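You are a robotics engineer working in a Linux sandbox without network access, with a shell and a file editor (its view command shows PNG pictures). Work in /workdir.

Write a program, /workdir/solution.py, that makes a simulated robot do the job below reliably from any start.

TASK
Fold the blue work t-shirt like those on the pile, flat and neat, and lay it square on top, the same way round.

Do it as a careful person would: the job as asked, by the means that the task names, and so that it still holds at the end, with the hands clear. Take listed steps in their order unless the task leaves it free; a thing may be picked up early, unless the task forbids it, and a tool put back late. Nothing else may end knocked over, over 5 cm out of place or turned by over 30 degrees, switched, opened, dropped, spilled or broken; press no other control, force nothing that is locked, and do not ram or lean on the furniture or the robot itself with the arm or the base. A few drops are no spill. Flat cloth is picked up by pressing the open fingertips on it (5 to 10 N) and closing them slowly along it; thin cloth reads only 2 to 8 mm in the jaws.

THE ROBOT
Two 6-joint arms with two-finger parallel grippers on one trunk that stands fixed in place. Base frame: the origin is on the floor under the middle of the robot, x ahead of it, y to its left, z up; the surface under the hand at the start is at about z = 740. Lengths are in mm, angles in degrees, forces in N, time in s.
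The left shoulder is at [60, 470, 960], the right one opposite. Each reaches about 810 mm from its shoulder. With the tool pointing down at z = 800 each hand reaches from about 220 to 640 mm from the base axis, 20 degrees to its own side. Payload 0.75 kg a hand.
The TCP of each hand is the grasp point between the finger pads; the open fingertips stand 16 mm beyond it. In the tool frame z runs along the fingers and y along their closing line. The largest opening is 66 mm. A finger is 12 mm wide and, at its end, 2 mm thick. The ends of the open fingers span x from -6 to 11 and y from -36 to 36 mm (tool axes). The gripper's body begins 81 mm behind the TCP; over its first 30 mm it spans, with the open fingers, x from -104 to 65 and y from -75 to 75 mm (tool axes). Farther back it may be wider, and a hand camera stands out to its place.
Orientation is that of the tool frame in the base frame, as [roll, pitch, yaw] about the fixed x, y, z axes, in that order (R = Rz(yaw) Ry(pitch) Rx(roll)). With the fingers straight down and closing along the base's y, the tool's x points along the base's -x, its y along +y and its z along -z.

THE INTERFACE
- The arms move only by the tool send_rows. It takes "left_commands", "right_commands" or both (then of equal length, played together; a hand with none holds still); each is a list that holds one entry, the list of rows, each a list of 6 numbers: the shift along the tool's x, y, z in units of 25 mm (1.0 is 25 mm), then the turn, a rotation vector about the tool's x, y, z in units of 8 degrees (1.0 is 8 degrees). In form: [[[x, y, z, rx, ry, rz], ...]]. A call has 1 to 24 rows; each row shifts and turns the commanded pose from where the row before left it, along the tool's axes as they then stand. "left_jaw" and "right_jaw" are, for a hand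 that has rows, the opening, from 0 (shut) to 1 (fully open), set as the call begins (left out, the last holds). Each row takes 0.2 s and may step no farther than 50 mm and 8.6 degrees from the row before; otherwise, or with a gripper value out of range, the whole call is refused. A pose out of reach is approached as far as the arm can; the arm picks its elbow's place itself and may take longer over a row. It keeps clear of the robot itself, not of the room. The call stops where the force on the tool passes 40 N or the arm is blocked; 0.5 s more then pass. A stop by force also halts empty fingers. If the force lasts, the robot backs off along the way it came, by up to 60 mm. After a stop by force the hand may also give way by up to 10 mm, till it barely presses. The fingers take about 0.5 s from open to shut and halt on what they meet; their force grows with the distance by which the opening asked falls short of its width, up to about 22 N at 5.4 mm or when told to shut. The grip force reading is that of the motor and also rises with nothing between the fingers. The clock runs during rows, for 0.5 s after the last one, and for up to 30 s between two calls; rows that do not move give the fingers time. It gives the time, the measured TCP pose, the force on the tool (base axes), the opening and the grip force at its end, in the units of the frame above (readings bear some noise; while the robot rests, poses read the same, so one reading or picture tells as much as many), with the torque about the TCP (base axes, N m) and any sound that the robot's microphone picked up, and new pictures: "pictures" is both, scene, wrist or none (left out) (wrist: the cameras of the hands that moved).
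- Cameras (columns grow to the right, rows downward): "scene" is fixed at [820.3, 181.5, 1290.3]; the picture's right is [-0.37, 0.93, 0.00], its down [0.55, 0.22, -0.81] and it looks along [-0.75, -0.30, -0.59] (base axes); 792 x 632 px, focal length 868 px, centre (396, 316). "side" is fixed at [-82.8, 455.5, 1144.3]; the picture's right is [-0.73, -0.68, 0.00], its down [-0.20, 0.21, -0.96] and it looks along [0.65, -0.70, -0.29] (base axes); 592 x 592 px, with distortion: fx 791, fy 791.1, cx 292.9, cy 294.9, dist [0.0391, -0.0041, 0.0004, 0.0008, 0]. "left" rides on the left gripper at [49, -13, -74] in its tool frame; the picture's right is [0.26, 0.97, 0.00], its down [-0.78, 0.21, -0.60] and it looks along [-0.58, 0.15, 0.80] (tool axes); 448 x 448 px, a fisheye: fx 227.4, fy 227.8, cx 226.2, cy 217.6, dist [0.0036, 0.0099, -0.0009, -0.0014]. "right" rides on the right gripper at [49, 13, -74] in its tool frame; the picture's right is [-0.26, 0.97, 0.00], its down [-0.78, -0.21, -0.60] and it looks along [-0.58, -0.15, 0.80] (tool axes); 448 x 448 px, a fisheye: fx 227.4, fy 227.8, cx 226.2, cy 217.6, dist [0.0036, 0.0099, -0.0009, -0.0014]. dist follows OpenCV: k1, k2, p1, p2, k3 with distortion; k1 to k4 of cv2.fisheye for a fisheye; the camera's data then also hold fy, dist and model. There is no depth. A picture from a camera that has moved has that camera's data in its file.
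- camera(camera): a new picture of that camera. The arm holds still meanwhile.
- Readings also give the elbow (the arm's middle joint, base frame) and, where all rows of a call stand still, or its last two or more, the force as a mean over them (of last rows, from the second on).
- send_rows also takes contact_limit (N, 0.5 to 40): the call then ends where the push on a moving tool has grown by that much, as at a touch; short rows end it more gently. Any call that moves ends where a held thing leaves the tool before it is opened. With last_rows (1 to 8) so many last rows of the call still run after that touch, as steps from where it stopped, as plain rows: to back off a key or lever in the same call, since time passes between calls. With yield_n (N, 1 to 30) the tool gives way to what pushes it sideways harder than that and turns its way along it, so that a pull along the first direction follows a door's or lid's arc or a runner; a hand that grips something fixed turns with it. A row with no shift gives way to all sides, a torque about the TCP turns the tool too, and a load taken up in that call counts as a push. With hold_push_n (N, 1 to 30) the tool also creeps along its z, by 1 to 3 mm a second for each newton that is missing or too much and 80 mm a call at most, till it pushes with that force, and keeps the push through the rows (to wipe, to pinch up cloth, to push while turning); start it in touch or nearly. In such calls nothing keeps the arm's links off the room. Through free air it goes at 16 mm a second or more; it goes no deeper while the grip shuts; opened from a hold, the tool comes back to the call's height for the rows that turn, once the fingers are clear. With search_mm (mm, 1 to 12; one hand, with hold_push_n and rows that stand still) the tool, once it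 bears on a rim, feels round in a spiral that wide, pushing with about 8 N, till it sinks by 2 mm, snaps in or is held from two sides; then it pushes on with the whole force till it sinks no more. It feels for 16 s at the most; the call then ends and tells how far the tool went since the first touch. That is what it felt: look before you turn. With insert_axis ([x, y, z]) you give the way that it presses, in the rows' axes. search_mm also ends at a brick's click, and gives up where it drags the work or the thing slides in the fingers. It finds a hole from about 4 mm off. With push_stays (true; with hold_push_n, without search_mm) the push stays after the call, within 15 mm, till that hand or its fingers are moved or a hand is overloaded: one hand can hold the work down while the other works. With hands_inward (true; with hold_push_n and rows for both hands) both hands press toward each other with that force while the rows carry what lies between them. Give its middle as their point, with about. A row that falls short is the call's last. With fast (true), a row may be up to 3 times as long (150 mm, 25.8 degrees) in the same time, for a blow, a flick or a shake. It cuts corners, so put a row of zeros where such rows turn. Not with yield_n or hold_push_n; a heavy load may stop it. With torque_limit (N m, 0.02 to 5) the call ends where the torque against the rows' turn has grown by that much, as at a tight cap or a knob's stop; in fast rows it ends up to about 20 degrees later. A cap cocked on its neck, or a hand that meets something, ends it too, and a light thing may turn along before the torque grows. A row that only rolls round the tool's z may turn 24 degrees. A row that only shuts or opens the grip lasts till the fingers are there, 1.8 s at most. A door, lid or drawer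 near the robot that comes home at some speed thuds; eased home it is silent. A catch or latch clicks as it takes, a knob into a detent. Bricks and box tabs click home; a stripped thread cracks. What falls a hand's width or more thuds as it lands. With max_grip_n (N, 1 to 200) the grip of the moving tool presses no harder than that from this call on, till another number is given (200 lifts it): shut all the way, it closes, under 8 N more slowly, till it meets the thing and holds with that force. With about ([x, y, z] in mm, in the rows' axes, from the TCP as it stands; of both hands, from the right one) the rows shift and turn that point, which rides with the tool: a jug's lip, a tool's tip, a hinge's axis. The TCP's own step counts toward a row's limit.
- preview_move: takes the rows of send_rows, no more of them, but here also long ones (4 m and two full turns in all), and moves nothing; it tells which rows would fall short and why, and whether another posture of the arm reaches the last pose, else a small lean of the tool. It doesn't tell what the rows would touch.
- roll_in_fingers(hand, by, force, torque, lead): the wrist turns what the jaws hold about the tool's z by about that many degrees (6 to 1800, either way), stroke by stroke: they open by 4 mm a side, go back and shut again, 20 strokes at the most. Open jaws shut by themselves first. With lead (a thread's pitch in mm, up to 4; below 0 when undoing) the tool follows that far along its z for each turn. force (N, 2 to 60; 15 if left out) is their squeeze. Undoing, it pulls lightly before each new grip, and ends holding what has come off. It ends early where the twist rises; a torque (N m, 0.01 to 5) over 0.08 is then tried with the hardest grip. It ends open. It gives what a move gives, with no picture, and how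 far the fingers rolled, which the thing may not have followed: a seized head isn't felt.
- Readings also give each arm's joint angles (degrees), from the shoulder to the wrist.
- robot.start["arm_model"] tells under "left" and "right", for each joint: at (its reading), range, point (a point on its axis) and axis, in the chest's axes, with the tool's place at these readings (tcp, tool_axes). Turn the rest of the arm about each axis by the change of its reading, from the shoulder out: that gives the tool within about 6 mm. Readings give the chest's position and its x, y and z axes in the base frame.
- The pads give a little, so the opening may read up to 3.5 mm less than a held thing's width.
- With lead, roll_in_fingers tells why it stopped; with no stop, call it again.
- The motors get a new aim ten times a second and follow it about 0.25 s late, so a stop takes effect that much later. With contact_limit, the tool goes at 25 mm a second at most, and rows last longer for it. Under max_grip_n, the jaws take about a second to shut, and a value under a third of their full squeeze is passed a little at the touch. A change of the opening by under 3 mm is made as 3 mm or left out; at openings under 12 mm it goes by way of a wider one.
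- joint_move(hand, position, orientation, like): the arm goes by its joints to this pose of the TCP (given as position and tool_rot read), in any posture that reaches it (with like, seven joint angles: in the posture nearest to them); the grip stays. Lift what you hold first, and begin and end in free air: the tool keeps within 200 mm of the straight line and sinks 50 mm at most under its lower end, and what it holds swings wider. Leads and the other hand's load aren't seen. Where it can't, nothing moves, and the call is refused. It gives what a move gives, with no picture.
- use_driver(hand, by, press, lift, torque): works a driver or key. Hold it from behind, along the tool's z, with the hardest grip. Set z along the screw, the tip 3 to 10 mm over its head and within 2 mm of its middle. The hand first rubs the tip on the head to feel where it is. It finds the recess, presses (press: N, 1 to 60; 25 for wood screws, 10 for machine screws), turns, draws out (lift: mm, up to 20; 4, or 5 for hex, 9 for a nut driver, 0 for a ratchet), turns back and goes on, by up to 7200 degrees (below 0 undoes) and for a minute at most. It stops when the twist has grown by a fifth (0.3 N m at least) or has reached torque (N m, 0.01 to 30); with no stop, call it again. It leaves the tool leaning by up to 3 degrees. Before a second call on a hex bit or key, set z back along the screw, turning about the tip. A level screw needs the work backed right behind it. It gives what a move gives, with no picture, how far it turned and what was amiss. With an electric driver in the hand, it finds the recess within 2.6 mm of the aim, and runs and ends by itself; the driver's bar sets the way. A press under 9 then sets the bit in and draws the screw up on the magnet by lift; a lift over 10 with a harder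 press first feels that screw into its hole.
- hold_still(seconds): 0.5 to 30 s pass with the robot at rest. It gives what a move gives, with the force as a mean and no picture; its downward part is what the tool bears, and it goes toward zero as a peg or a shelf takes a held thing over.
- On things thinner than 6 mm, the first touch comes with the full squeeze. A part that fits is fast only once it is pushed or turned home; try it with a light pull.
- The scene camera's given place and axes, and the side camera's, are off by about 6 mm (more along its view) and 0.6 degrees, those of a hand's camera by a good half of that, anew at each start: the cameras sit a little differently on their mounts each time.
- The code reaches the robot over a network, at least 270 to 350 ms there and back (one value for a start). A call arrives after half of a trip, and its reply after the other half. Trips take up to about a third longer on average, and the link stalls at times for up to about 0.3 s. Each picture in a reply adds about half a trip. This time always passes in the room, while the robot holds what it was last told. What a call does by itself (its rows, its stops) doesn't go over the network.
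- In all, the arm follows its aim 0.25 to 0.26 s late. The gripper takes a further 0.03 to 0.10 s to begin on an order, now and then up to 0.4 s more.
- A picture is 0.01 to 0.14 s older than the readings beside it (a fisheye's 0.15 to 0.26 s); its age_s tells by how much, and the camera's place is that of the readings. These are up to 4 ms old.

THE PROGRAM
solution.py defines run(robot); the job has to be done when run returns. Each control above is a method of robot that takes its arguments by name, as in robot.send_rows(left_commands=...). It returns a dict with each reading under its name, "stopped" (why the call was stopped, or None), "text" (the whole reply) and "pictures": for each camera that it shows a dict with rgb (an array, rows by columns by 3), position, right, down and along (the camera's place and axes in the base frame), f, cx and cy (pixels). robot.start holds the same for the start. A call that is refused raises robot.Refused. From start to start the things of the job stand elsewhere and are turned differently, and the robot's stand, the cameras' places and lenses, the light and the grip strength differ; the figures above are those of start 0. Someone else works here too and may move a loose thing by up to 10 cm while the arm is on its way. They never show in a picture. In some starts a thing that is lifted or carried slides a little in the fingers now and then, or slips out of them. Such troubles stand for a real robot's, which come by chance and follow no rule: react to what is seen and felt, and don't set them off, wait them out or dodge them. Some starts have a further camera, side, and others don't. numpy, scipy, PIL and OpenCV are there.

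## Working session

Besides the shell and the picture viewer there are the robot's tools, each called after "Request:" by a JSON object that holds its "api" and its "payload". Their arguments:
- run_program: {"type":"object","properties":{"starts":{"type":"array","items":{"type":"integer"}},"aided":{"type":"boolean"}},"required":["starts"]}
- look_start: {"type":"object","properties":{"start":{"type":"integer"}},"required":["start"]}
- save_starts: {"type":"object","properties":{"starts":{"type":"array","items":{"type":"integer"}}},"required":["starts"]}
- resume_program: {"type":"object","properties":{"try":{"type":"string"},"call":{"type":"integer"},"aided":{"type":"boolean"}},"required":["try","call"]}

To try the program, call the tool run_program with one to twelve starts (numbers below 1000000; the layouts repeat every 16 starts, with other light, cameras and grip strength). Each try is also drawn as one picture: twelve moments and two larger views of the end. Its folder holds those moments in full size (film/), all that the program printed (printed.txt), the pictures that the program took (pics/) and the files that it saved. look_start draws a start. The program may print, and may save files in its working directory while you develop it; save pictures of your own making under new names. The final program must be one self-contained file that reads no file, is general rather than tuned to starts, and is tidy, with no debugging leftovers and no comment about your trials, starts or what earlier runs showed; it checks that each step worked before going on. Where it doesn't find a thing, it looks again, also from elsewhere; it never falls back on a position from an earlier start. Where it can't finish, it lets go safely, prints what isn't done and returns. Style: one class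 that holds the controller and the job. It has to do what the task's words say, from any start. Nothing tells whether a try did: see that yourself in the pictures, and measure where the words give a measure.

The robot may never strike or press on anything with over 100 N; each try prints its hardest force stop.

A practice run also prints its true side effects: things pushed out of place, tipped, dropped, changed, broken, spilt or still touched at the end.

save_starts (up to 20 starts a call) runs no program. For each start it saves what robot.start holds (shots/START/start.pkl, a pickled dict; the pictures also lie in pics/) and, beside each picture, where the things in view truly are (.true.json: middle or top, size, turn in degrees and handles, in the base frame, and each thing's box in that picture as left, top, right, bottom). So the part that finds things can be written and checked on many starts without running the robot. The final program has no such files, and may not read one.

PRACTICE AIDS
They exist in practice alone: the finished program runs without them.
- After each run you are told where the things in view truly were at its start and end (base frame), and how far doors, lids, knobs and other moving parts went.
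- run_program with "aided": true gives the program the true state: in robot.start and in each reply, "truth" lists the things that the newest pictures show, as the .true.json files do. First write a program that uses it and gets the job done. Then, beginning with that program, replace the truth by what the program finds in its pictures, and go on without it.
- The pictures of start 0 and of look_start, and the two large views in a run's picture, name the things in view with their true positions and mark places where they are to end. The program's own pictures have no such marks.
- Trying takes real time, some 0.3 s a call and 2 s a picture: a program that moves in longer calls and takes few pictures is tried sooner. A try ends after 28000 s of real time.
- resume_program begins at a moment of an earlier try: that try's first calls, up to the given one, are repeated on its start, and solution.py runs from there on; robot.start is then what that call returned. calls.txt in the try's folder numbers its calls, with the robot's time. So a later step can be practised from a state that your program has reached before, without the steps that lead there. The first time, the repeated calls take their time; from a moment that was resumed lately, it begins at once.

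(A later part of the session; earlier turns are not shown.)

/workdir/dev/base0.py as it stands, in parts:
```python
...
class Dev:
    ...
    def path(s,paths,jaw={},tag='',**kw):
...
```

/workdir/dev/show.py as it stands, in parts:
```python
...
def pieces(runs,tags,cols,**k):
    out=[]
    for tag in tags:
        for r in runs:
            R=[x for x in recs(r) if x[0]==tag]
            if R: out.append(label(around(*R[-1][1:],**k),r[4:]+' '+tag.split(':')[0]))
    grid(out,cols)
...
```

```bash
cd /workdir; cat dev/devx.py dev/e9.py dev/build.sh dev/mk.sh; cat dev/show.py; cat dev/fake.py
```

```text
import pickle, time, traceback
np.set_printoptions(precision=1, suppress=True, linewidth=190)
LAYOUT={(392, 142, 976): 0, (282, 63, 1076): 1, (272, 99, 1072): 2, (332, 117, 991): 3, (380, 174, 985): 4, (287, 29, 1045): 5, (286, 34, 1048): 6, (344, 77, 1038): 7, (349, 229, 1038): 8, (330, 126, 1036): 9, (318, 154, 1026): 10, (340, 91, 975): 11, (325, 138, 1028): 12, (326, 262, 1072): 13, (332, 120, 1018): 14, (336, 105, 1024): 15}
class Counted:
    def __init__(s,r): s.r=r; s.n=0; s.start=r.start; s.Refused=r.Refused
    def __getattr__(s,k):
        f=getattr(s.r,k)
        def g(**a): s.n+=1; return f(**a)
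        return g
class Dev(ShirtFolder):
    def __init__(s,robot):
        s.logf=open('log.txt','w'); s.recs=[]; s.truth={}; s.snaps=True; s.cams=set(robot.start['pictures'])|{'scene'}
        super().__init__(Counted(robot))
        p=np.array(robot.start['left_position']); s.lay=LAYOUT[min(LAYOUT,key=lambda k:np.linalg.norm(p-k))]
        s.note_truth()
    def say(s,*a): print(*a,file=s.logf,flush=True)
    def note_truth(s,r=None):
        T=(r or s.reading).get('truth') or []; T=T['things'] if isinstance(T,dict) else T
        for t in T: s.truth['shirt' if 'work' in t['name'] else 'upper' if t['centre'][2]>760 else 'lower']={k:t[k] for k in t if k not in ('name','box')}|dict(t=s.reading['clock'])
    def stack_names(s): return '/'.join([f.name for f in traceback.extract_stack() if f.name in STEPS][-2:])
    def follow(s,paths,**k):
        ok=super().follow(paths,**k); r=s.reading; s.note_truth()
        extra=[l for l in r['text'].split('\n') if not l.startswith(('clock','left_','right_','chest','left joints allow','right joints allow','pictures','truth'))]
        if any(extra): s.say('   TEXT',' | '.join(extra)[:900])
        for h in paths:
            p,R=s.tip_pose(h); g,G=s.goal[h]
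            s.say(f"{s.stack_names():24s} #{s.robot.n} t={r['clock']:.1f} {h[0]} tip={p} err={p-g} lean={np.degrees(np.arccos(-R[2,2])):.0f} F={np.array(r[h+'_wrist_force'])} w={r[h+'_gripper_width']} g={r[h+'_gripper_force']} q={np.array(r[h+'_joint angles']).round()[[1,3,4,5,6]]} {r['stopped'] or ''}")
        return ok
    def keep(s,tag,views,piece=None):
        out=[]
        for v in views:
            o,A=s.camera_pose(v); c=dict(v['picture']); c.update(position=o,right=A[:,0],down=A[:,1],along=A[:,2]); out.append((v['name'],c))
        s.recs.append((tag,out,dict(s.truth,piece=piece and s.plain(piece)))); pickle.dump(s.recs,open('recs.pkl','wb'))
    @staticmethod
    def plain(p): return {k:np.round(v,2).tolist() for k,v in vars(p).items() if k not in ('cells','views')}
    def state(s,tag,**pieces):
        s.say('STATE',tag,repr(dict(call=s.robot.n,t=s.reading['clock'],joint_error={k:v.round(3).tolist() for k,v in s.joint_error.items()},mount_error={k:v.round(3).tolist() for k,v in s.mount_error.items()},level={h:float(v) for h,v in s.level.items()},pile=s.pile and s.plain(s.pile),lay=s.lay,aim={h:(s.aim[h][0].round(2).tolist(),s.aim[h][1].round(6).tolist()) for h in HANDS},pieces={k:s.plain(p) for k,p in pieces.items()})))
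    def restore(s,S):
        mk=lambda d: SimpleNamespace(**{k:np.array(v) if isinstance(v,list) else v for k,v in d.items()})
        for k in ('joint_error','mount_error'): setattr(s,k,{h:np.array(v) for h,v in S[k].items()})
        s.level=S['level']; s.pile=mk(S['pile']); s.lay=S['lay']; s.robot.n=S['call']
        s.aim={h:(np.array(p),Rotation.from_matrix(R).as_matrix()) for h,(p,R) in S['aim'].items()}; s.goal={h:s.true_tip(h,*s.aim[h]) for h in HANDS}
        return {k:mk(v) for k,v in S['pieces'].items()}
    def find(s,name,*a,**k):
        t=time.process_time(); p=super().find(name,*a,**k); tag=s.stack_names()+':'+name
        s.say(f"FOUND {tag} mark={p.mark} top={p.top:.1f} ang={p.angle:.1f} low={p.low:.0f} high={p.high:.0f} sides={p.sides} L={p.length:.0f} W={p.width:.0f} mid={p.middle} cpu={time.process_time()-t:.1f}")
        for k,v in s.truth.items(): s.say('TRUTH',k,v)
        s.keep(tag,p.views[-4:] if a[0] else p.views,p); s.state(tag,last=p); return p
    def calibrate(s,*a):
        r=super().calibrate(*a); s.say('cal',r,s.joint_error); return r
    def note(s,tag,snap=True,**k):
        s.say('NOTE',tag,k)
        if s.snaps and snap:
            for c in ('scene','side'):
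                if c in s.cams:
                    r=s.robot.camera(camera=c); s.note_truth(r); s.recs.append(('snap '+s.stack_names()+' '+tag,[(c,r['pictures'][c])],dict(s.truth)))
            pickle.dump(s.recs,open('recs.pkl','wb'))
            for k,v in s.truth.items(): s.say('TRUTH',k,v)
STEPS=('survey','fold_across','fold_sides','park','push_pile','slide_pile','finish','pinch','release','look')
BASE=dict(touch=6,plean=18,pstep=16,fold=3,near_in=38,far_at=20,lean=20,slack=42,top=250,drag=5,shoulder=75,side_lean=20,taut=10,dx=0,dz=0)
def run(robot):
    d=Dev(robot); d.V=dict(BASE)
    d.V.update({4:dict(),8:dict(far_at=30,near_in=55,dx=15),13:dict(far_at=110,near_in=70,slack=72,dz=15),7:dict(far_at=10,near_in=33,dx=-15)}.get(d.lay,{})); d.say('V',d.V)
    try:
        h=d.fold_across(d.survey())
        p=d.fold_sides(h,-d.pile.width/2+5,240,-150,CLOTH)
    except Unfinished as e: print('NOT DONE',e)
cd /workdir; cat dev/core.py dev/see.py dev/job.py dev/devx.py dev/$1.py > solution.py
# usage: mk.sh RUN TAG EXP  -> solution.py that restores the last STATE line with that tag
cd /workdir; cat dev/core.py dev/see.py dev/job.py dev/devx.py > solution.py
L=$(grep -a "^STATE $2 " runs/$1/log.txt | tail -1 | sed "s/^[^{]*//")
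echo "S=$L" >> solution.py
if [ -e shots/${1#*_start}/pics/000_side.png ]; then echo "CAMS={'scene','side'}" >> solution.py; else echo "CAMS={'scene'}" >> solution.py; fi
cat dev/$3.py >> solution.py
echo "$L" | cut -c1-30; python3 -m py_compile solution.py
import sys; sys.path.insert(0,'/workdir/dev')
from sheet import *
def around(V,T,half=(230,230),res=1.4,z=None):
    p=T['piece']; m=p['middle']; z=z or (p['top']+max(742,p['top']-16))/2
    return mosaic([v for v in V if v[0] in('left','right')],res=res,box=(m[0]-half[0],m[0]+half[0],m[1]-half[1],m[1]+half[1]),z=z)
def pieces(runs,tags,cols,**k):
    out=[]
    for tag in tags:
        for r in runs:
            R=[x for x in recs(r) if x[0]==tag]
            if R: out.append(label(around(*R[-1][1:],**k),r[4:]+' '+tag.split(':')[0]))
    grid(out,cols)
def snaps(runs,tags,cols,cam='scene',scale=.55):
    out=[]
    for r in runs:
        for t,V,T in recs(r):
            if t.startswith('snap') and any(x in t for x in tags) and V[0][0]==cam: out.append(label(cv2.resize(V[0][1]['rgb'],None,fx=scale,fy=scale,interpolation=cv2.INTER_AREA),r[4:]+t[4:]))
    grid(out,cols)
# kinematics-only stand-in with drawn pictures, to catch coding errors and poses out of reach
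import sys,pickle,json,os,numpy as np,cv2
from scipy.spatial.transform import Rotation as Rot
PILE={0:(441,-531,-89),1:(465,-625,-88),2:(450,-526,-87),4:(513,-540,-90),5:(516,-625,-90),6:(456,-632,-91),12:(551,-494,-88),13:(440,-437,-90),10:(433,-478,-89)}
def hd(a): return np.array([np.cos(np.radians(a)),np.sin(np.radians(a))])
class Fake:
    class Refused(Exception): pass
    def __init__(s,n):
        s.start=pickle.load(open(f'/workdir/shots/{n}/start.pkl','rb')); oy=json.load(open(f'/workdir/shots/{n}/pics/000_right.true.json'))['things'][0]['centre'][1]
        s.st=dict(s.start); s.P={h:(np.array(s.st[h+'_position']),Rot.from_euler('xyz',s.st[h+'_tool_rot'],degrees=True).as_matrix()) for h in ('left','right')}; s.n=0
        s.rel={h:(s.P[h][1].T@(np.array(c['position'])-s.P[h][0]),s.P[h][1].T@np.array([c['right'],c['down'],c['along']]).T,c) for h,c in s.start['pictures'].items() if h in s.P}
        x,y,a=PILE.get(n,(480,oy-540,-89))
        s.shirt=dict(mark=np.array([447,oy+115.]),a=90,low=-480,sides=(-205,185),z=742); s.pile=dict(mark=np.array([x-25.,y]),a=a+90,low=-155,sides=(-143,143),z=774)
        s.start=dict(s.start,pictures={h:s.draw(h) for h in s.P}); s.st=dict(s.start)
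    def draw(s,h):
        t,A,c=s.rel[h]; p,R=s.P[h]; o=p+R@t; A=R@A
        v,u=np.indices((448,448)); a=(u-c['cx'])/c['f']; b=(v-c['cy'])/c['fy']; r=np.hypot(a,b)+1e-9; th=r
        for _ in range(3): th=r/np.polyval([*c['dist'][::-1],1],th**2)
        d=np.dstack([np.sin(th)*a/r,np.sin(th)*b/r,np.cos(th)])@A.T; im=np.zeros((448,448,3),'u1')+np.uint8([205,190,172])
        for q in sorted((s.shirt,s.pile),key=lambda q:q['z']):
            xy=o[:2]+d[...,:2]*((q['z']-o[2])/np.minimum(d[...,2],-1e-3))[...,None]-q['mark']; U=xy@hd(q['a']); W=xy@hd(q['a']-90)
            im[(U>q['low'])&(U<207-np.abs(np.abs(W)-70)*.3)&(W>q['sides'][0])&(W<q['sides'][1])]=(90,125,170)
            if q.get('sleeve'): im[(W>0)&(W<315)&(U>-60)&(U<79+(315-W)*.6)&(U<190)]=(90,125,170)
            if not q.get('down'): im[(U>-27)&(np.abs(W)<(54-U)*.58)]=(235,210,95)
        return dict(c,rgb=im,position=o.tolist(),right=A[:,0].tolist(),down=A[:,1].tolist(),along=A[:,2].tolist())
    def send_rows(s,**k):
        s.st=dict(s.st,pictures={}); s.n+=1
        for h in s.P:
            if h+'_commands' not in k: continue
            p,R=s.P[h]; rows=k[h+'_commands'][0]; assert 1<=len(rows)<=24
            for r in rows:
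                assert np.linalg.norm(r[:3])<=2 and np.linalg.norm(r[3:])*8<=8.6,r
                p=p+R@r[:3]*25; R=R@Rot.from_rotvec(np.radians(r[3:])*8).as_matrix()
            s.P[h]=p,R; s.st[h+'_position']=p.tolist(); s.st[h+'_tool_rot']=Rot.from_matrix(R).as_euler('xyz',degrees=True).tolist(); s.st[h+'_wrist_force']=[0,0,8]
            if h+'_jaw' in k: s.st[h+'_gripper_width']=max(3,66*k[h+'_jaw'])
            if k.get('pictures'): s.st['pictures'][h]=s.draw(h)
        s.st['text']=''; s.st['clock']+=len(rows)*.2+.85
        return s.st
    def camera(s,camera): return dict(pictures={camera:None})
    def preview_move(s,**k): return dict(text='every row is in reach')
def hook(C,f):
    def wrap(name,fn):
        old=getattr(C,name)
        def new(s,*a,**k):
            r=old(s,*a,**k); fn(s,r,*a,**k); return r
        setattr(C,name,new)
    def released(s,r,*a,**k):
        who=s.stack_names(); p=s.goal['right'][0]
        if 'fold_across' in who: f.shirt.update(mark=np.array([p[0]+205,p[1]+135]),low=-155,sides=(-243,200),z=748)
        if 'park' in who: f.shirt['mark'][1]=p[1]+130
        if 'fold_sides' in who: f.shirt.update(mark=np.array([p[0]+128,p[1]+130]),sides=(-141,141),z=p[2]-70)
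    wrap('release',released)
if __name__=='__main__':
    src=open('/workdir/solution.py').read(); os.makedirs('/workdir/tmp/f',exist_ok=True); os.chdir('/workdir/tmp/f')
    for n in sys.argv[1:]:
        g={}; exec(compile(src,'solution.py','exec'),g); f=Fake(int(n)); hook(g['ShirtFolder'],f); g['run'](f); print('calls',f.n,'clock',round(f.st['clock']))
```

Request:
{"api": "run_program", "payload": {"starts": [4,8,13,7], "aided": true}}

```text
start 4: the program ran to its end; ended at 24 s after 8 calls; force stops 0; side effects: none; picture: runs/015_start4/film.png
truly, at the start (base frame, mm): blue work t-shirt middle [438.0, 6.0, 744.0], its own corners (two of the hem, then the upper outer ends) [[238.0, -364.0, 742.0], [605.0, -352.0, 742.0], [695.0, 200.0, 742.0], [211.0, 178.0, 658.0]], the middle of its top edge [445.0, 316.0, 742.0], 78% lying open; folded blue t-shirt middle [513.0, -540.0, 769.0], turned -90.0 degrees; folded blue t-shirt middle [507.0, -534.0, 750.0], turned -93.0 degrees
truly, at the end (base frame, mm): blue work t-shirt middle [438.0, 6.0, 744.0], its own corners (two of the hem, then the upper outer ends) [[238.0, -364.0, 742.0], [605.0, -352.0, 742.0], [695.0, 200.0, 742.0], [211.0, 178.0, 658.0]], the middle of its top edge [445.0, 316.0, 742.0], 78% lying open; folded blue t-shirt middle [513.0, -540.0, 769.0], turned -90.0 degrees; folded blue t-shirt middle [507.0, -534.0, 750.0], turned -93.0 degrees
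NOT DONE the shirt lies out of reach

start 8: the program ran to its end; ended at 23 s after 8 calls; force stops 0; side effects: none; picture: runs/015_start8/film.png
truly, at the start (base frame, mm): blue work t-shirt middle [438.0, 56.0, 744.0], its own corners (two of the hem, then the upper outer ends) [[238.0, -314.0, 742.0], [605.0, -302.0, 742.0], [695.0, 250.0, 742.0], [211.0, 228.0, 658.0]], the middle of its top edge [445.0, 366.0, 742.0], 78% lying open; folded blue t-shirt middle [461.0, -492.0, 769.0], turned -90.0 degrees; folded blue t-shirt middle [455.0, -486.0, 750.0], turned -92.0 degrees
truly, at the end (base frame, mm): blue work t-shirt middle [438.0, 56.0, 744.0], its own corners (two of the hem, then the upper outer ends) [[238.0, -314.0, 742.0], [605.0, -302.0, 742.0], [695.0, 250.0, 742.0], [211.0, 228.0, 658.0]], the middle of its top edge [445.0, 366.0, 742.0], 78% lying open; folded blue t-shirt middle [461.0, -492.0, 769.0], turned -90.0 degrees; folded blue t-shirt middle [455.0, -486.0, 750.0], turned -92.0 degrees
NOT DONE the shirt lies out of reach

start 13: the program ran to its end; ended at 103 s after 45 calls; force stops 0; side effects: none; picture: runs/015_start13/film.png
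truly, at the start (base frame, mm): blue work t-shirt middle [438.0, 106.0, 744.0], its own corners (two of the hem, then the upper outer ends) [[238.0, -264.0, 742.0], [605.0, -251.0, 742.0], [694.0, 300.0, 742.0], [211.0, 278.0, 658.0]], the middle of its top edge [445.0, 416.0, 742.0], 78% lying open
truly, at the end (base frame, mm): blue work t-shirt middle [374.0, 12.0, 752.0], its own corners (two of the hem, then the upper outer ends) [[316.0, 168.0, 742.0], [368.0, 119.0, 750.0], [308.0, 61.0, 741.0], [416.0, 59.0, 748.0]], the middle of its top edge [365.0, 196.0, 742.0], 28% lying open; folded blue t-shirt middle [441.0, -423.0, 750.0], turned -91.0 degrees; folded blue t-shirt middle [447.0, -428.0, 769.0], turned -88.0 degrees

start 7: the program ran to its end; ended at 24 s after 8 calls; force stops 0; side effects: none; picture: runs/015_start7/film.png
truly, at the start (base frame, mm): blue work t-shirt middle [438.0, -44.0, 744.0], its own corners (two of the hem, then the upper outer ends) [[238.0, -414.0, 742.0], [605.0, -402.0, 742.0], [695.0, 150.0, 742.0], [211.0, 128.0, 658.0]], the middle of its top edge [445.0, 266.0, 742.0], 78% lying open
truly, at the end (base frame, mm): blue work t-shirt middle [438.0, -44.0, 744.0], its own corners (two of the hem, then the upper outer ends) [[238.0, -414.0, 742.0], [605.0, -402.0, 742.0], [695.0, 150.0, 742.0], [211.0, 128.0, 658.0]], the middle of its top edge [445.0, 266.0, 742.0], 78% lying open; folded blue t-shirt middle [469.0, -580.0, 769.0], turned -90.0 degrees; folded blue t-shirt middle [463.0, -575.0, 750.0], turned -92.0 degrees
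NOT DONE the shirt lies out of reach
```

```bash
cd /workdir; for s in 4 8 7; do cut -c1-260 runs/015_start$s/log.txt | grep -av "^STATE\|^TRUTH\|survey/look" ; done; cut -c1-230 runs/015_start13/log.txt | grep -av "^STATE\|survey/look"; cat dev/sheet.py
```

```text
V {'touch': 6, 'plean': 18, 'pstep': 16, 'fold': 3, 'near_in': 38, 'far_at': 20, 'lean': 20, 'slack': 42, 'top': 250, 'drag': 5, 'shoulder': 75, 'side_lean': 20, 'taut': 10, 'dx': 0, 'dz': 0}
cal (13306, np.float64(0.6351219260814723)) {'left': array([ 0.3,  0.3,  0.8, -1.4, -3.9,  1.7]), 'right': array([-1.2, -0.1, -0. ,  4.7, -2.6,  1.1])}
FOUND survey:pile mark=[ 492.6 -535.7] top=771.7 ang=-1.0 low=-155 high=202 sides=[-140.1  136.5] L=357 W=277 mid=[ 516.2 -534.3] cpu=1.1
FOUND survey:shirt mark=[451.2 121.6] top=742.2 ang=89.6 low=-478 high=208 sides=[-202.9  184.4] L=686 W=387 mid=[441.  -13.3] cpu=0.9
V {'touch': 6, 'plean': 18, 'pstep': 16, 'fold': 3, 'near_in': 55, 'far_at': 30, 'lean': 20, 'slack': 42, 'top': 250, 'drag': 5, 'shoulder': 75, 'side_lean': 20, 'taut': 10, 'dx': 15, 'dz': 0}
cal (11038, np.float64(0.45734281616479355)) {'left': array([ 0.1,  0.1,  0.4, -0.5, -1.3, -2.7]), 'right': array([-0.6, -0.5,  0.3,  1.5,  0.7,  1.9])}
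FOUND survey:pile mark=[ 430.5 -491.6] top=770.0 ang=-0.8 low=-154 high=203 sides=[-141.   138.1] L=356 W=279 mid=[ 454.8 -490.6] cpu=1.1
FOUND survey:shirt mark=[446.2 171.2] top=742.1 ang=89.4 low=-480 high=209 sides=[-204.   185.5] L=689 W=390 mid=[435.5  35.8] cpu=0.9
V {'touch': 6, 'plean': 18, 'pstep': 16, 'fold': 3, 'near_in': 33, 'far_at': 10, 'lean': 20, 'slack': 42, 'top': 250, 'drag': 5, 'shoulder': 75, 'side_lean': 20, 'taut': 10, 'dx': -15, 'dz': 0}
cal (10466, np.float64(0.5946640686542068)) {'left': array([-1.1,  0.1,  0.1,  3.2, -0.9, -3.1]), 'right': array([-0.7,  0.1, -0.2,  2.6, -0.4,  0.6])}
FOUND survey:pile mark=[ 442.1 -578.4] top=773.4 ang=-1.0 low=-152 high=201 sides=[-140.1  136.4] L=353 W=276 mid=[ 466.6 -576.9] cpu=1.0
FOUND survey:shirt mark=[446.1  75. ] top=742.2 ang=89.4 low=-481 high=208 sides=[-203.8  185.4] L=689 W=389 mid=[435.4 -61.6] cpu=0.8
V {'touch': 6, 'plean': 18, 'pstep': 16, 'fold': 3, 'near_in': 70, 'far_at': 110, 'lean': 20, 'slack': 72, 'top': 250, 'drag': 5, 'shoulder': 75, 'side_lean': 20, 'taut': 10, 'dx': 0, 'dz': 15}
cal (11218, np.float64(0.5474235143610306)) {'left': array([-0.3, -0.3,  0.5, -1.8, -2.8,  1.7]), 'right': array([-2.1,  0.2,  0.3,  3.4,  2.2, -3.6])}
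FOUND survey:pile mark=[ 415. -436.] top=770.1 ang=1.2 low=-154 high=203 sides=[-140.8  137.9] L=357 W=279 mid=[ 439.6 -434. ] cpu=1.1
TRUTH shirt {'centre': [438.0, 106.0, 744.0], 'corners': [[238.0, -264.0, 742.0], [611.0, -253.0, 754.0], [620.0, 368.0, 745.0], [212.0, 327.0, 738.0]], 'top_z': 781.0, 'own_corners': [[238.0, -264.0, 742.0], [605.0, -251.0, 742.0
TRUTH upper {'centre': [447.0, -428.0, 769.0], 'size': [286.0, 372.0, 20.0], 'yaw': -88.0, 'tilt': 0, 'foot_top_z': [760.0, 779.0], 't': 22.1}
TRUTH lower {'centre': [441.0, -423.0, 750.0], 'size': [286.0, 372.0, 20.0], 'yaw': -91.0, 'tilt': 0, 'foot_top_z': [740.0, 760.0], 't': 22.1}
FOUND survey:shirt mark=[447.5 215.9] top=742.2 ang=89.0 low=-480 high=207 sides=[-203.9  185.2] L=688 W=389 mid=[435.8  79.8] cpu=0.8
TRUTH shirt {'centre': [438.0, 106.0, 744.0], 'corners': [[238.0, -264.0, 742.0], [611.0, -253.0, 754.0], [620.0, 368.0, 745.0], [212.0, 327.0, 738.0]], 'top_z': 781.0, 'own_corners': [[238.0, -264.0, 742.0], [605.0, -251.0, 742.0
TRUTH upper {'centre': [447.0, -428.0, 769.0], 'size': [286.0, 372.0, 20.0], 'yaw': -88.0, 'tilt': 0, 'foot_top_z': [760.0, 779.0], 't': 22.1}
TRUTH lower {'centre': [441.0, -423.0, 750.0], 'size': [286.0, 372.0, 20.0], 'yaw': -91.0, 'tilt': 0, 'foot_top_z': [740.0, 760.0], 't': 22.1}
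NOTE lean {'lean': (20, 0)}
fold_across/pinch        #9 t=28.3 r tip=[309.2  62.7 824.4] err=[-2.   1.2  1.8] lean=5 F=[ -5.  -10.5  -0.6] w=66.0 g=0.1 q=[56. 41. -7. 78. 71.] 
fold_across/pinch        #9 t=28.3 l tip=[554.   57.  824.3] err=[-0.7 -0.3 -1.2] lean=24 F=[-8.5  8.3 -0.6] w=66.0 g=0.0 q=[ 58.  42. -20.  67.  51.] 
fold_across/pinch        #10 t=29.6 r tip=[312.3  65.1 774.8] err=[1.1 3.6 6.2] lean=4 F=[ 0.5 -0.5  1.7] w=66.0 g=0.1 q=[61. 41. -7. 73. 71.] 
fold_across/pinch        #10 t=29.6 l tip=[556.6  55.  775.2] err=[ 1.9 -2.2  3.7] lean=24 F=[ 0.3 -0.7  1.8] w=66.0 g=0.1 q=[ 62.  42. -21.  62.  53.] 
fold_across/pinch        #11 t=31.0 r tip=[311.2  61.7 745.7] err=[1.1 3.8 7.1] lean=4 F=[0.3 0.7 2. ] w=66.0 g=0.1 q=[62. 44. -7. 69. 72.] 
fold_across/pinch        #11 t=31.0 l tip=[554.7  56.7 745.5] err=[ 1.8 -2.8  4. ] lean=24 F=[0.4 0.7 2. ] w=66.0 g=0.2 q=[ 64.  44. -22.  58.  55.] 
fold_across/pinch        #12 t=32.4 r tip=[311.2  61.5 739.8] err=[1.1 3.6 6.2] lean=4 F=[-0.1 -0.7  5.4] w=66.0 g=0.0 q=[63. 44. -7. 68. 72.] 
fold_across/pinch        #12 t=32.4 l tip=[556.1  56.1 744.7] err=[ 3.2 -3.3  8.3] lean=24 F=[-3.   1.8  6.7] w=66.0 g=0.0 q=[ 64.  44. -22.  58.  55.] 
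fold_across/pinch        #13 t=33.4 r tip=[311.2  61.6 739.8] err=[1.1 3.7 8.4] lean=4 F=[-3.9 -7.5  7. ] w=66.0 g=0.0 q=[63. 44. -7. 68. 72.] 
fold_across/pinch        #13 t=33.4 l tip=[556.6  55.8 744.8] err=[ 3.7 -3.6  9.4] lean=25 F=[-2.2  0.9  6.3] w=66.0 g=0.0 q=[ 64.  44. -22.  57.  55.] 
fold_across/pinch        #14 t=34.5 r tip=[311.4  61.7 739.8] err=[1.3 3.8 9.2] lean=4 F=[-3.9 -8.2  7.9] w=66.0 g=0.1 q=[63. 44. -7. 68. 72.] 
fold_across/pinch        #14 t=34.5 l tip=[556.4  55.9 744.9] err=[ 3.5 -3.5 10.9] lean=25 F=[-3.4  4.2  8. ] w=66.0 g=0.1 q=[ 64.  44. -22.  57.  55.] 
fold_across/pinch        #15 t=37.5 r tip=[312.9  63.4 739.6] err=[2.8 5.5 9. ] lean=5 F=[-4.2 -9.4  6.1] w=5.5 g=23.1 q=[63. 43. -8. 68. 72.] 
fold_across/pinch        #15 t=37.5 l tip=[559.   56.5 744.7] err=[ 6.1 -3.  10.8] lean=25 F=[-4.2  4.3  7.4] w=4.0 g=32.9 q=[ 64.  44. -22.  57.  55.] 
fold_across              #16 t=42.0 l tip=[ 580.   248.8 1097.8] err=[  2.5  -1.2 -14.4] lean=25 F=[-0.1 -0.8 -3.7] w=4.0 g=32.9 q=[ 30.  40. -12.  89.  27.] 
fold_across              #16 t=42.0 r tip=[ 263.8  247.5 1109.3] err=[ 1.8 -2.5 -3. ] lean=74 F=[-4.2 -9.9 -1.9] w=5.1 g=21.5 q=[42. 42. 33. 24. 55.] 
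NOTE hung {}
TRUTH shirt {'centre': [414.0, 254.0, 956.0], 'corners': [[635.0, 220.0, 988.0], [658.0, 315.0, 851.0], [215.0, 344.0, 887.0], [194.0, 223.0, 972.0]], 'top_z': 1122.0, 'own_corners': [[194.0, 228.0, 806.0], [602.0, 210.0, 806.0], 
TRUTH upper {'centre': [447.0, -428.0, 769.0], 'size': [286.0, 372.0, 20.0], 'yaw': -88.0, 'tilt': 0, 'foot_top_z': [760.0, 779.0], 't': 22.1}
TRUTH lower {'centre': [441.0, -423.0, 750.0], 'size': [286.0, 372.0, 20.0], 'yaw': -91.0, 'tilt': 0, 'foot_top_z': [740.0, 760.0], 't': 22.1}
fold_across              #19 t=48.7 r tip=[264.2 -91.8 764. ] err=[2.2 5.5 6. ] lean=4 F=[-0.1  1.3  1.4] w=4.4 g=19.4 q=[ 31. 103.  -9.  42.  71.] 
fold_across              #19 t=48.7 l tip=[555.9 -70.6 768.2] err=[-21.6  26.7  10.2] lean=55 F=[ 0.2 -0.2  1.6] w=3.7 g=32.6 q=[ 67.  48. -63.  27. 111.] 
NOTE laid {}
TRUTH shirt {'centre': [419.0, 50.0, 743.0], 'corners': [[205.0, -109.0, 761.0], [608.0, -81.0, 796.0], [686.0, 159.0, 749.0], [211.0, 195.0, 728.0]], 'top_z': 797.0, 'own_corners': [[214.0, 195.0, 715.0], [595.0, 135.0, 742.0], [
TRUTH upper {'centre': [447.0, -428.0, 769.0], 'size': [286.0, 372.0, 20.0], 'yaw': -88.0, 'tilt': 0, 'foot_top_z': [760.0, 779.0], 't': 48.7}
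TRUTH lower {'centre': [441.0, -423.0, 750.0], 'size': [286.0, 372.0, 20.0], 'yaw': -91.0, 'tilt': 0, 'foot_top_z': [740.0, 760.0], 't': 48.7}
fold_across/release      #22 t=51.1 l tip=[555.3 -70.  766.6] err=[-22.3  27.2   8.6] lean=55 F=[ 1.2 -1.3  0.3] w=19.8 g=0.0 q=[ 67.  48. -63.  26. 112.] 
fold_across/release      #22 t=51.1 r tip=[264.8 -92.9 762.5] err=[2.8 4.3 4.5] lean=5 F=[0.1 1.  1.4] w=19.6 g=0.1 q=[ 31. 103.  -9.  41.  71.] 
fold_across/release      #23 t=53.1 l tip=[569.6 -95.3 819.4] err=[-8.  13.9 -8.6] lean=61 F=[-3.2  5.3  2. ] w=19.8 g=0.0 q=[ 68.  40. -62.  28. 110.] 
fold_across/release      #23 t=53.1 r tip=[ 260.9 -112.   821. ] err=[-1.1 -2.8 -7. ] lean=4 F=[-0.3  0.2 -3.9] w=19.6 g=0.0 q=[ 22. 104.  -8.  50.  70.] 
fold_across/look         #24 t=57.2 l tip=[ 412.4  201.6 1125.8] err=[ 2.1 -2.6 -5.3] lean=3 F=[ 8.8 -8.   4.8] w=65.8 g=0.0 q=[ 20.  47.  -2. 112.  39.] 
fold_across/look         #24 t=57.2 r tip=[ 384.7 -123.  1128.1] err=[-1.  -1.3  2. ] lean=10 F=[-6.2 -7.6 -5.6] w=66.0 g=0.0 q=[ 21.  44.  -3. 102.  50.] 
fold_across/look         #25 t=60.7 l tip=[ 412.4  205.  1126.1] err=[ 2.1  0.8 -4.9] lean=3 F=[-1.4  1.3 -4.3] w=65.8 g=0.1 q=[ 20.  47.  -2. 113. -25.] 
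fold_across/look         #25 t=60.7 r tip=[ 388.2 -122.7 1123.8] err=[ 2.5 -1.  -2.3] lean=10 F=[5.  5.5 5.3] w=66.0 g=0.1 q=[ 22.  44.  -3. 102. -14.] 
FOUND fold_across:halved shirt mark=[420.   39.8] top=752.5 ang=91.8 low=-146 high=200 sides=[-203.5  241.3] L=346 W=445 mid=[438.   67.4] cpu=0.6
TRUTH shirt {'centre': [420.0, 50.0, 741.0], 'corners': [[200.0, -114.0, 737.0], [633.0, -100.0, 748.0], [686.0, 162.0, 747.0], [211.0, 196.0, 728.0]], 'top_z': 782.0, 'own_corners': [[214.0, 195.0, 715.0], [595.0, 135.0, 742.0], 
TRUTH upper {'centre': [447.0, -428.0, 769.0], 'size': [286.0, 372.0, 20.0], 'yaw': -88.0, 'tilt': 0, 'foot_top_z': [760.0, 779.0], 't': 53.1}
TRUTH lower {'centre': [441.0, -423.0, 750.0], 'size': [286.0, 372.0, 20.0], 'yaw': -91.0, 'tilt': 0, 'foot_top_z': [740.0, 760.0], 't': 53.1}
NOTE lean {'lean': (20, 0)}
fold_sides/pinch         #27 t=64.2 l tip=[285.  159.2 833.1] err=[ 3.3 -1.4  5.8] lean=20 F=[1.  0.3 1.3] w=65.8 g=0.1 q=[ 10. 124.  22.  35. -58.] 
fold_sides/pinch         #27 t=64.2 r tip=[292.4 -81.3 828.2] err=[3.  2.7 6. ] lean=1 F=[0.  0.7 2.7] w=66.0 g=0.0 q=[ 28.  92.  -4.  56. -28.] 
fold_sides/pinch         #28 t=65.5 l tip=[284.6 158.1 778.3] err=[ 2.9 -2.5  5. ] lean=20 F=[ 0.4 -1.4  2.2] w=65.8 g=0.0 q=[ 19. 126.  32.  26. -69.] 
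fold_sides/pinch         #28 t=65.5 r tip=[292.3 -80.1 774.2] err=[2.9 3.9 6.1] lean=1 F=[ 0.5 -0.2  1.8] w=66.0 g=0.0 q=[ 34.  94.  -3.  49. -29.] 
fold_sides/pinch         #29 t=66.9 l tip=[283.7 160.3 748.4] err=[ 4.8 -2.9  5.1] lean=20 F=[ 0.9 -0.4  2.6] w=65.8 g=0.0 q=[ 24. 126.  42.  21. -79.] 
fold_sides/pinch         #29 t=66.9 r tip=[290.4 -83.  744.8] err=[3.9 4.9 6.6] lean=1 F=[-0.1  0.7  4.1] w=66.0 g=0.0 q=[ 37.  95.  -3.  44. -28.] 
fold_sides/pinch         #30 t=68.0 l tip=[284.  158.9 746.4] err=[ 5.2 -4.3  7.6] lean=21 F=[-1.8  3.9 12.3] w=65.8 g=0.0 q=[ 24. 126.  45.  21. -82.] 
fold_sides/pinch         #30 t=68.0 r tip=[290.8 -82.7 742.9] err=[4.3 5.2 8. ] lean=1 F=[0.7 0.1 5. ] w=66.0 g=0.0 q=[ 37.  95.  -3.  44. -28.] 
fold_sides/pinch         #31 t=69.1 l tip=[284.  158.8 746.4] err=[ 5.2 -4.4  7.6] lean=21 F=[-0.2  2.6 12.4] w=65.8 g=0.0 q=[ 24. 126.  45.  21. -83.] 
fold_sides/pinch         #31 t=69.1 r tip=[291.  -82.7 742. ] err=[4.5 5.2 9.6] lean=1 F=[-1.  -2.5 10.6] w=66.0 g=0.1 q=[ 37.  95.  -4.  44. -28.] 
fold_sides/pinch         #32 t=72.1 l tip=[283.6 156.5 746.3] err=[ 4.7 -6.7  7.5] lean=21 F=[-1.8  0.6 11.3] w=6.6 g=27.7 q=[ 24. 126.  45.  20. -82.] 
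fold_sides/pinch         #32 t=72.1 r tip=[292.  -80.9 741.9] err=[5.5 6.9 9.4] lean=2 F=[1.1 1.3 8.8] w=6.6 g=25.5 q=[ 37.  95.  -4.  43. -29.] 
fold_sides               #33 t=76.8 l tip=[ 298.5  129.4 1273.7] err=[-5.2 -0.4 -1.4] lean=38 F=[-1.4  4.7 -8.5] w=6.4 g=26.3 q=[  0.  52. -20.  96. -35.] 
fold_sides               #33 t=76.8 r tip=[ 300.9 -118.4 1264.5] err=[-2.8  6.6 -8.4] lean=50 F=[ 0.1  3.2 -2.5] w=6.2 g=24.3 q=[  9.  50. -54.  99. -31.] 
NOTE hung {}
TRUTH shirt {'centre': [311.0, 17.0, 1114.0], 'corners': [[295.0, -155.0, 1277.0], [384.0, -114.0, 926.0], [310.0, 225.0, 1104.0], [302.0, 215.0, 1259.0]], 'top_z': 1297.0, 'own_corners': [[295.0, 172.0, 1210.0], [295.0, 132.0, 91
TRUTH upper {'centre': [447.0, -428.0, 769.0], 'size': [286.0, 372.0, 20.0], 'yaw': -88.0, 'tilt': 0, 'foot_top_z': [760.0, 779.0], 't': 72.1}
TRUTH lower {'centre': [441.0, -423.0, 750.0], 'size': [286.0, 372.0, 20.0], 'yaw': -91.0, 'tilt': 0, 'foot_top_z': [740.0, 760.0], 't': 72.1}
fold_sides               #36 t=82.5 l tip=[ 514.9  126.7 1010. ] err=[-3.9 -3.1 -0.2] lean=21 F=[-8.2  4.3 -3. ] w=6.4 g=26.6 q=[ 33.  50.  12.  83. -56.] 
fold_sides               #36 t=82.5 r tip=[ 515.4 -122.2 1008.3] err=[-3.4  2.8  0.4] lean=21 F=[-7.9 -6.1 -4. ] w=6.2 g=24.6 q=[ 34.  49. -17.  79. -46.] 
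NOTE turning {}
TRUTH shirt {'centre': [497.0, 13.0, 871.0], 'corners': [[516.0, -153.0, 1023.0], [560.0, -137.0, 825.0], [525.0, 224.0, 835.0], [314.0, 43.0, 751.0]], 'top_z': 1036.0, 'own_corners': [[505.0, 172.0, 942.0], [396.0, 120.0, 759.0],
TRUTH upper {'centre': [447.0, -428.0, 769.0], 'size': [286.0, 372.0, 20.0], 'yaw': -88.0, 'tilt': 0, 'foot_top_z': [760.0, 779.0], 't': 82.5}
TRUTH lower {'centre': [441.0, -423.0, 750.0], 'size': [286.0, 372.0, 20.0], 'yaw': -91.0, 'tilt': 0, 'foot_top_z': [740.0, 760.0], 't': 82.5}
fold_sides               #39 t=88.0 l tip=[270.  126.5 764.9] err=[ 5.  -3.3  5.5] lean=21 F=[ 0.8 -0.7  2.6] w=6.4 g=26.8 q=[ 23. 122.  32.  23. -64.] 
fold_sides               #39 t=88.0 r tip=[ 269.9 -120.8  763.5] err=[4.9 4.2 6.4] lean=1 F=[0.2 0.5 3.9] w=5.9 g=23.7 q=[ 29. 107.  -3.  41. -29.] 
NOTE laid {}
TRUTH shirt {'centre': [374.0, 12.0, 754.0], 'corners': [[274.0, -152.0, 769.0], [502.0, -145.0, 775.0], [499.0, 199.0, 747.0], [287.0, 211.0, 752.0]], 'top_z': 792.0, 'own_corners': [[314.0, 169.0, 742.0], [367.0, 119.0, 751.0], 
TRUTH upper {'centre': [447.0, -428.0, 769.0], 'size': [286.0, 372.0, 20.0], 'yaw': -88.0, 'tilt': 0, 'foot_top_z': [760.0, 779.0], 't': 88.0}
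TRUTH lower {'centre': [441.0, -423.0, 750.0], 'size': [286.0, 372.0, 20.0], 'yaw': -91.0, 'tilt': 0, 'foot_top_z': [740.0, 760.0], 't': 88.0}
fold_sides/release       #42 t=94.9 l tip=[268.9 127.6 762.6] err=[ 3.9 -2.2  3.2] lean=20 F=[ 0.7 -0.5  1.7] w=19.4 g=0.4 q=[ 23. 123.  32.  23. -64.] 
fold_sides/release       #42 t=94.9 r tip=[ 268.3 -122.6  761.4] err=[3.3 2.4 4.2] lean=1 F=[1.5 0.6 0.9] w=20.0 g=0.1 q=[ 29. 107.  -3.  41. -29.] 
fold_sides/release       #43 t=96.7 l tip=[253.2 132.6 822.9] err=[ 0.2  2.8 -6.6] lean=19 F=[ 1.8 -1.3 -4.5] w=19.4 g=0.0 q=[ 12. 123.  20.  33. -49.] 
fold_sides/release       #43 t=96.7 r tip=[ 254.2 -128.5  820.1] err=[ 1.2 -3.5 -7.1] lean=1 F=[-0.5  0.7 -4.5] w=20.0 g=0.2 q=[ 20. 107.  -3.  50. -28.] 
fold_sides/look          #44 t=99.7 l tip=[ 338.    83.5 1126.6] err=[-1.6 -1.3  0.5] lean=10 F=[-5.9  7.4 -6. ] w=65.8 g=0.0 q=[ 22.  43.  -2. 107.  -9.] 
fold_sides/look          #45 t=103.0 l tip=[ 339.    83.4 1124.6] err=[-0.6 -1.4 -1.4] lean=10 F=[-2.8  3.2 -2.8] w=65.8 g=0.1 q=[ 22.  44.  -2. 107.  55.] 
FOUND fold_sides:folded shirt mark=[383.9   3.4] top=756.1 ang=91.6 low=-162 high=207 sides=[-142.9  126.5] L=369 W=269 mid=[375.1  25.5] cpu=0.3
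TRUTH shirt {'centre': [374.0, 12.0, 752.0], 'corners': [[255.0, -146.0, 769.0], [504.0, -145.0, 773.0], [500.0, 198.0, 745.0], [236.0, 176.0, 755.0]], 'top_z': 791.0, 'own_corners': [[316.0, 168.0, 742.0], [368.0, 119.0, 750.0], 
TRUTH upper {'centre': [447.0, -428.0, 769.0], 'size': [286.0, 372.0, 20.0], 'yaw': -88.0, 'tilt': 0, 'foot_top_z': [760.0, 779.0], 't': 103.0}
TRUTH lower {'centre': [441.0, -423.0, 750.0], 'size': [286.0, 372.0, 20.0], 'yaw': -91.0, 'tilt': 0, 'foot_top_z': [740.0, 760.0], 't': 103.0}
import sys; sys.path.insert(0,'/workdir/dev')
from vis import *
def recs(run): return pickle.load(open(f'/workdir/runs/{run}/recs.pkl','rb'))
def mosaic(views,res=2.5,box=(170,930,-800,560),z=742,truth=None):
    acc=0; wt=0
    x0,x1,y0,y1=box
    xs=np.arange(x1,x0,-res); ys=np.arange(y1,y0,-res)
    P=np.stack([*np.meshgrid(xs,ys,indexing='ij'),np.full((len(xs),len(ys)),z)],-1)
    for n,c in views:
        u,v,ok=project(c,P); h,w=c['rgb'].shape[:2]
        ok&=(u>2)&(v>2)&(u<w-3)&(v<h-3)
        if c.get('model')=='fisheye': ok&=np.hypot(u-c['cx'],v-c['cy'])<236
        im=cv2.remap(c['rgb'],u.astype('f4'),v.astype('f4'),cv2.INTER_LINEAR).astype('f4')
        dark=((c['rgb'].max(2)<75)&(c['rgb'][...,2].astype(int)-c['rgb'][...,0]<22)).astype('u1'); dark=cv2.dilate(cv2.morphologyEx(dark,cv2.MORPH_OPEN,np.ones((3,3))),np.ones((7,7)))
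        dk=cv2.remap(dark,u.astype('f4'),v.astype('f4'),cv2.INTER_NEAREST)
        d=P-c['position']; s=(-d[...,2]/np.linalg.norm(d,axis=-1))**14*(1 if n in('left','right') else .02)*ok*np.where(dk,1e-7,1)
        acc=acc+im*s[...,None]; wt=wt+s
    im=(acc/(wt[...,None]+1e-30)).astype('u1'); o=im.copy()
    for x in range(200,1000,100): r=int((x1-x)/res); cv2.line(o,(0,r),(len(ys),r),(255,0,0),1)
    for y in range(-800,700,100): q=int((y1-y)/res); cv2.line(o,(q,0),(q,len(xs)),(255,0,0),1+(y==0))
    im=cv2.addWeighted(im,.8,o,.2,0)
    if truth:
        for p in truth['own_corners']+[truth['neck']]: cv2.circle(im,(int((y1-p[1])/res),int((x1-p[0])/res)),3,(255,0,255),-1)
    return im
def label(im,t): cv2.putText(im,str(t),(4,16),0,.55,(255,0,0),2); return im
def grid(ims,cols,name='/workdir/tmp/o.jpg'):
    ims=list(ims); h=max(i.shape[0] for i in ims); w=max(i.shape[1] for i in ims)
    ims=[np.pad(i,((0,h-i.shape[0]+2),(0,w-i.shape[1]+2),(0,0))) for i in ims]
    while len(ims)%cols: ims.append(ims[0]*0)
    save(name,np.vstack([np.hstack(ims[i:i+cols]) for i in range(0,len(ims),cols)]))
def tops(runs,tags,cols=3,**k):
    out=[]
    for r in runs:
        for t,V,T in recs(r):
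            if t in tags: out.append(label(mosaic(V,truth=T,**k),r[4:]+' '+t))
    grid(out,cols)
```

View /workdir/runs/015_start13/film.png

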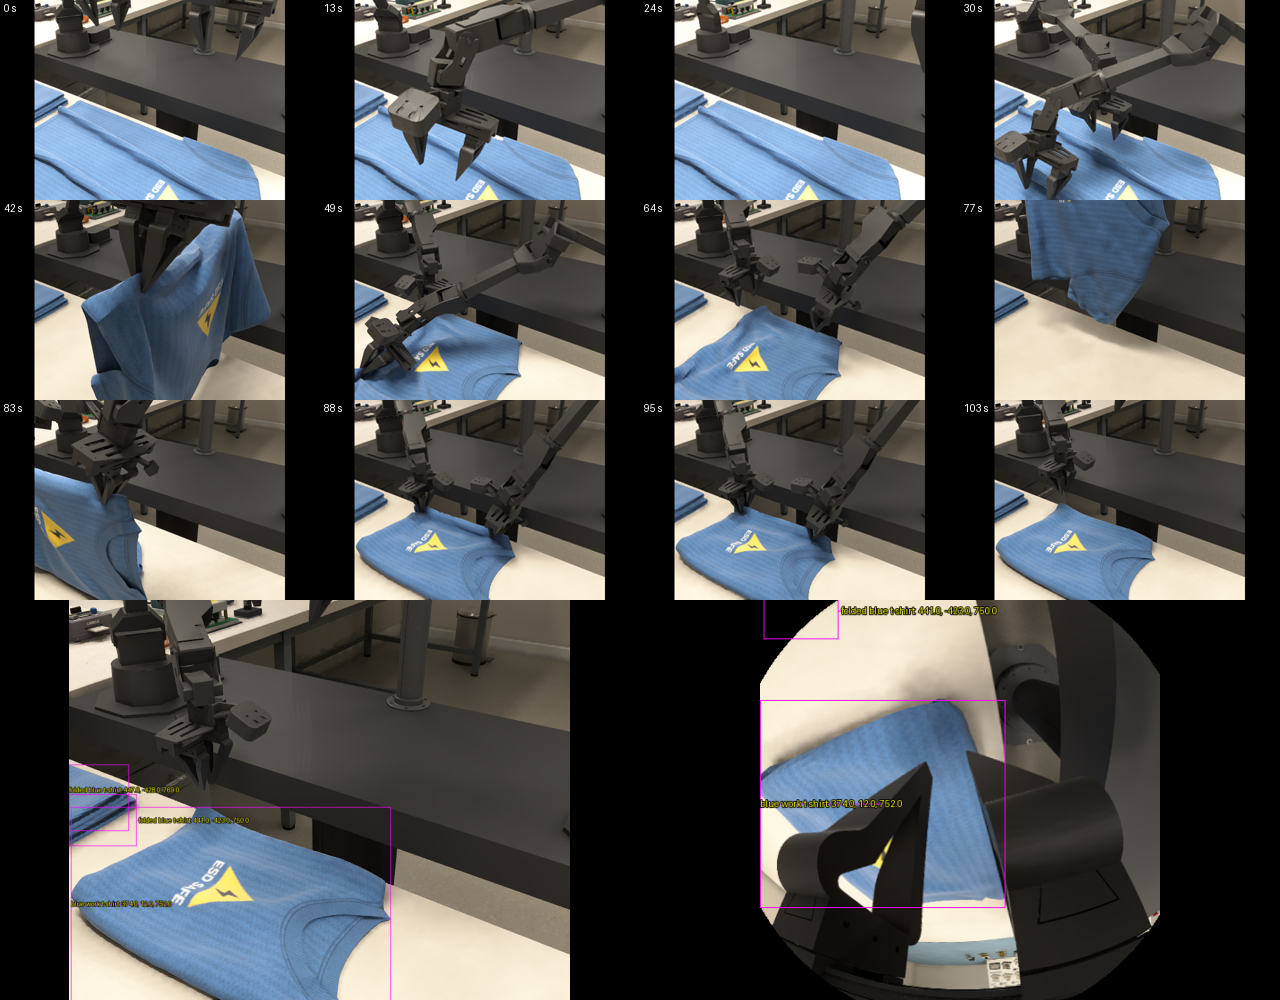

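```bash
cd /workdir; python3 -c "
import sys; sys.path.insert(0,'dev')
from show import *
pieces(['015_start13'],['survey:pile','fold_across:halved shirt','fold_sides:folded shirt'],3,half=(280,230),res=1.0)
"; grep -a "TRUTH shirt" runs/015_start13/log.txt | tail -7 | sed 's/.*top_z/top_z/'
```

```text
top_z': 1122.0, 'own_corners': [[194.0, 228.0, 806.0], [602.0, 210.0, 806.0], [615.0, 257.0, 843.0], [206.0, 267.0, 877.0]], 'lies_open': 0.11, 'neck': [391.0, 228.0, 775.0], 't': 42.0}
top_z': 797.0, 'own_corners': [[214.0, 195.0, 715.0], [595.0, 135.0, 742.0], [632.0, 136.0, 741.0], [209.0, 70.0, 603.0]], 'lies_open': 0.42, 'neck': [409.0, 231.0, 742.0], 't': 48.7}
top_z': 782.0, 'own_corners': [[214.0, 195.0, 715.0], [595.0, 135.0, 742.0], [632.0, 136.0, 741.0], [211.0, 77.0, 601.0]], 'lies_open': 0.44, 'neck': [409.0, 231.0, 742.0], 't': 60.7}
top_z': 1297.0, 'own_corners': [[295.0, 172.0, 1210.0], [295.0, 132.0, 914.0], [331.0, 88.0, 819.0], [276.0, 65.0, 1081.0]], 'lies_open': 0.07, 'neck': [303.0, 199.0, 1180.0], 't': 76.8}
top_z': 1036.0, 'own_corners': [[505.0, 172.0, 942.0], [396.0, 120.0, 759.0], [330.0, 65.0, 741.0], [480.0, 55.0, 820.0]], 'lies_open': 0.15, 'neck': [515.0, 199.0, 911.0], 't': 82.5}
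top_z': 792.0, 'own_corners': [[314.0, 169.0, 742.0], [367.0, 119.0, 751.0], [308.0, 61.0, 741.0], [416.0, 59.0, 749.0]], 'lies_open': 0.25, 'neck': [362.0, 195.0, 742.0], 't': 88.0}
top_z': 791.0, 'own_corners': [[316.0, 168.0, 742.0], [368.0, 119.0, 750.0], [308.0, 61.0, 741.0], [416.0, 59.0, 748.0]], 'lies_open': 0.28, 'neck': [365.0, 196.0, 742.0], 't': 103.0}
```

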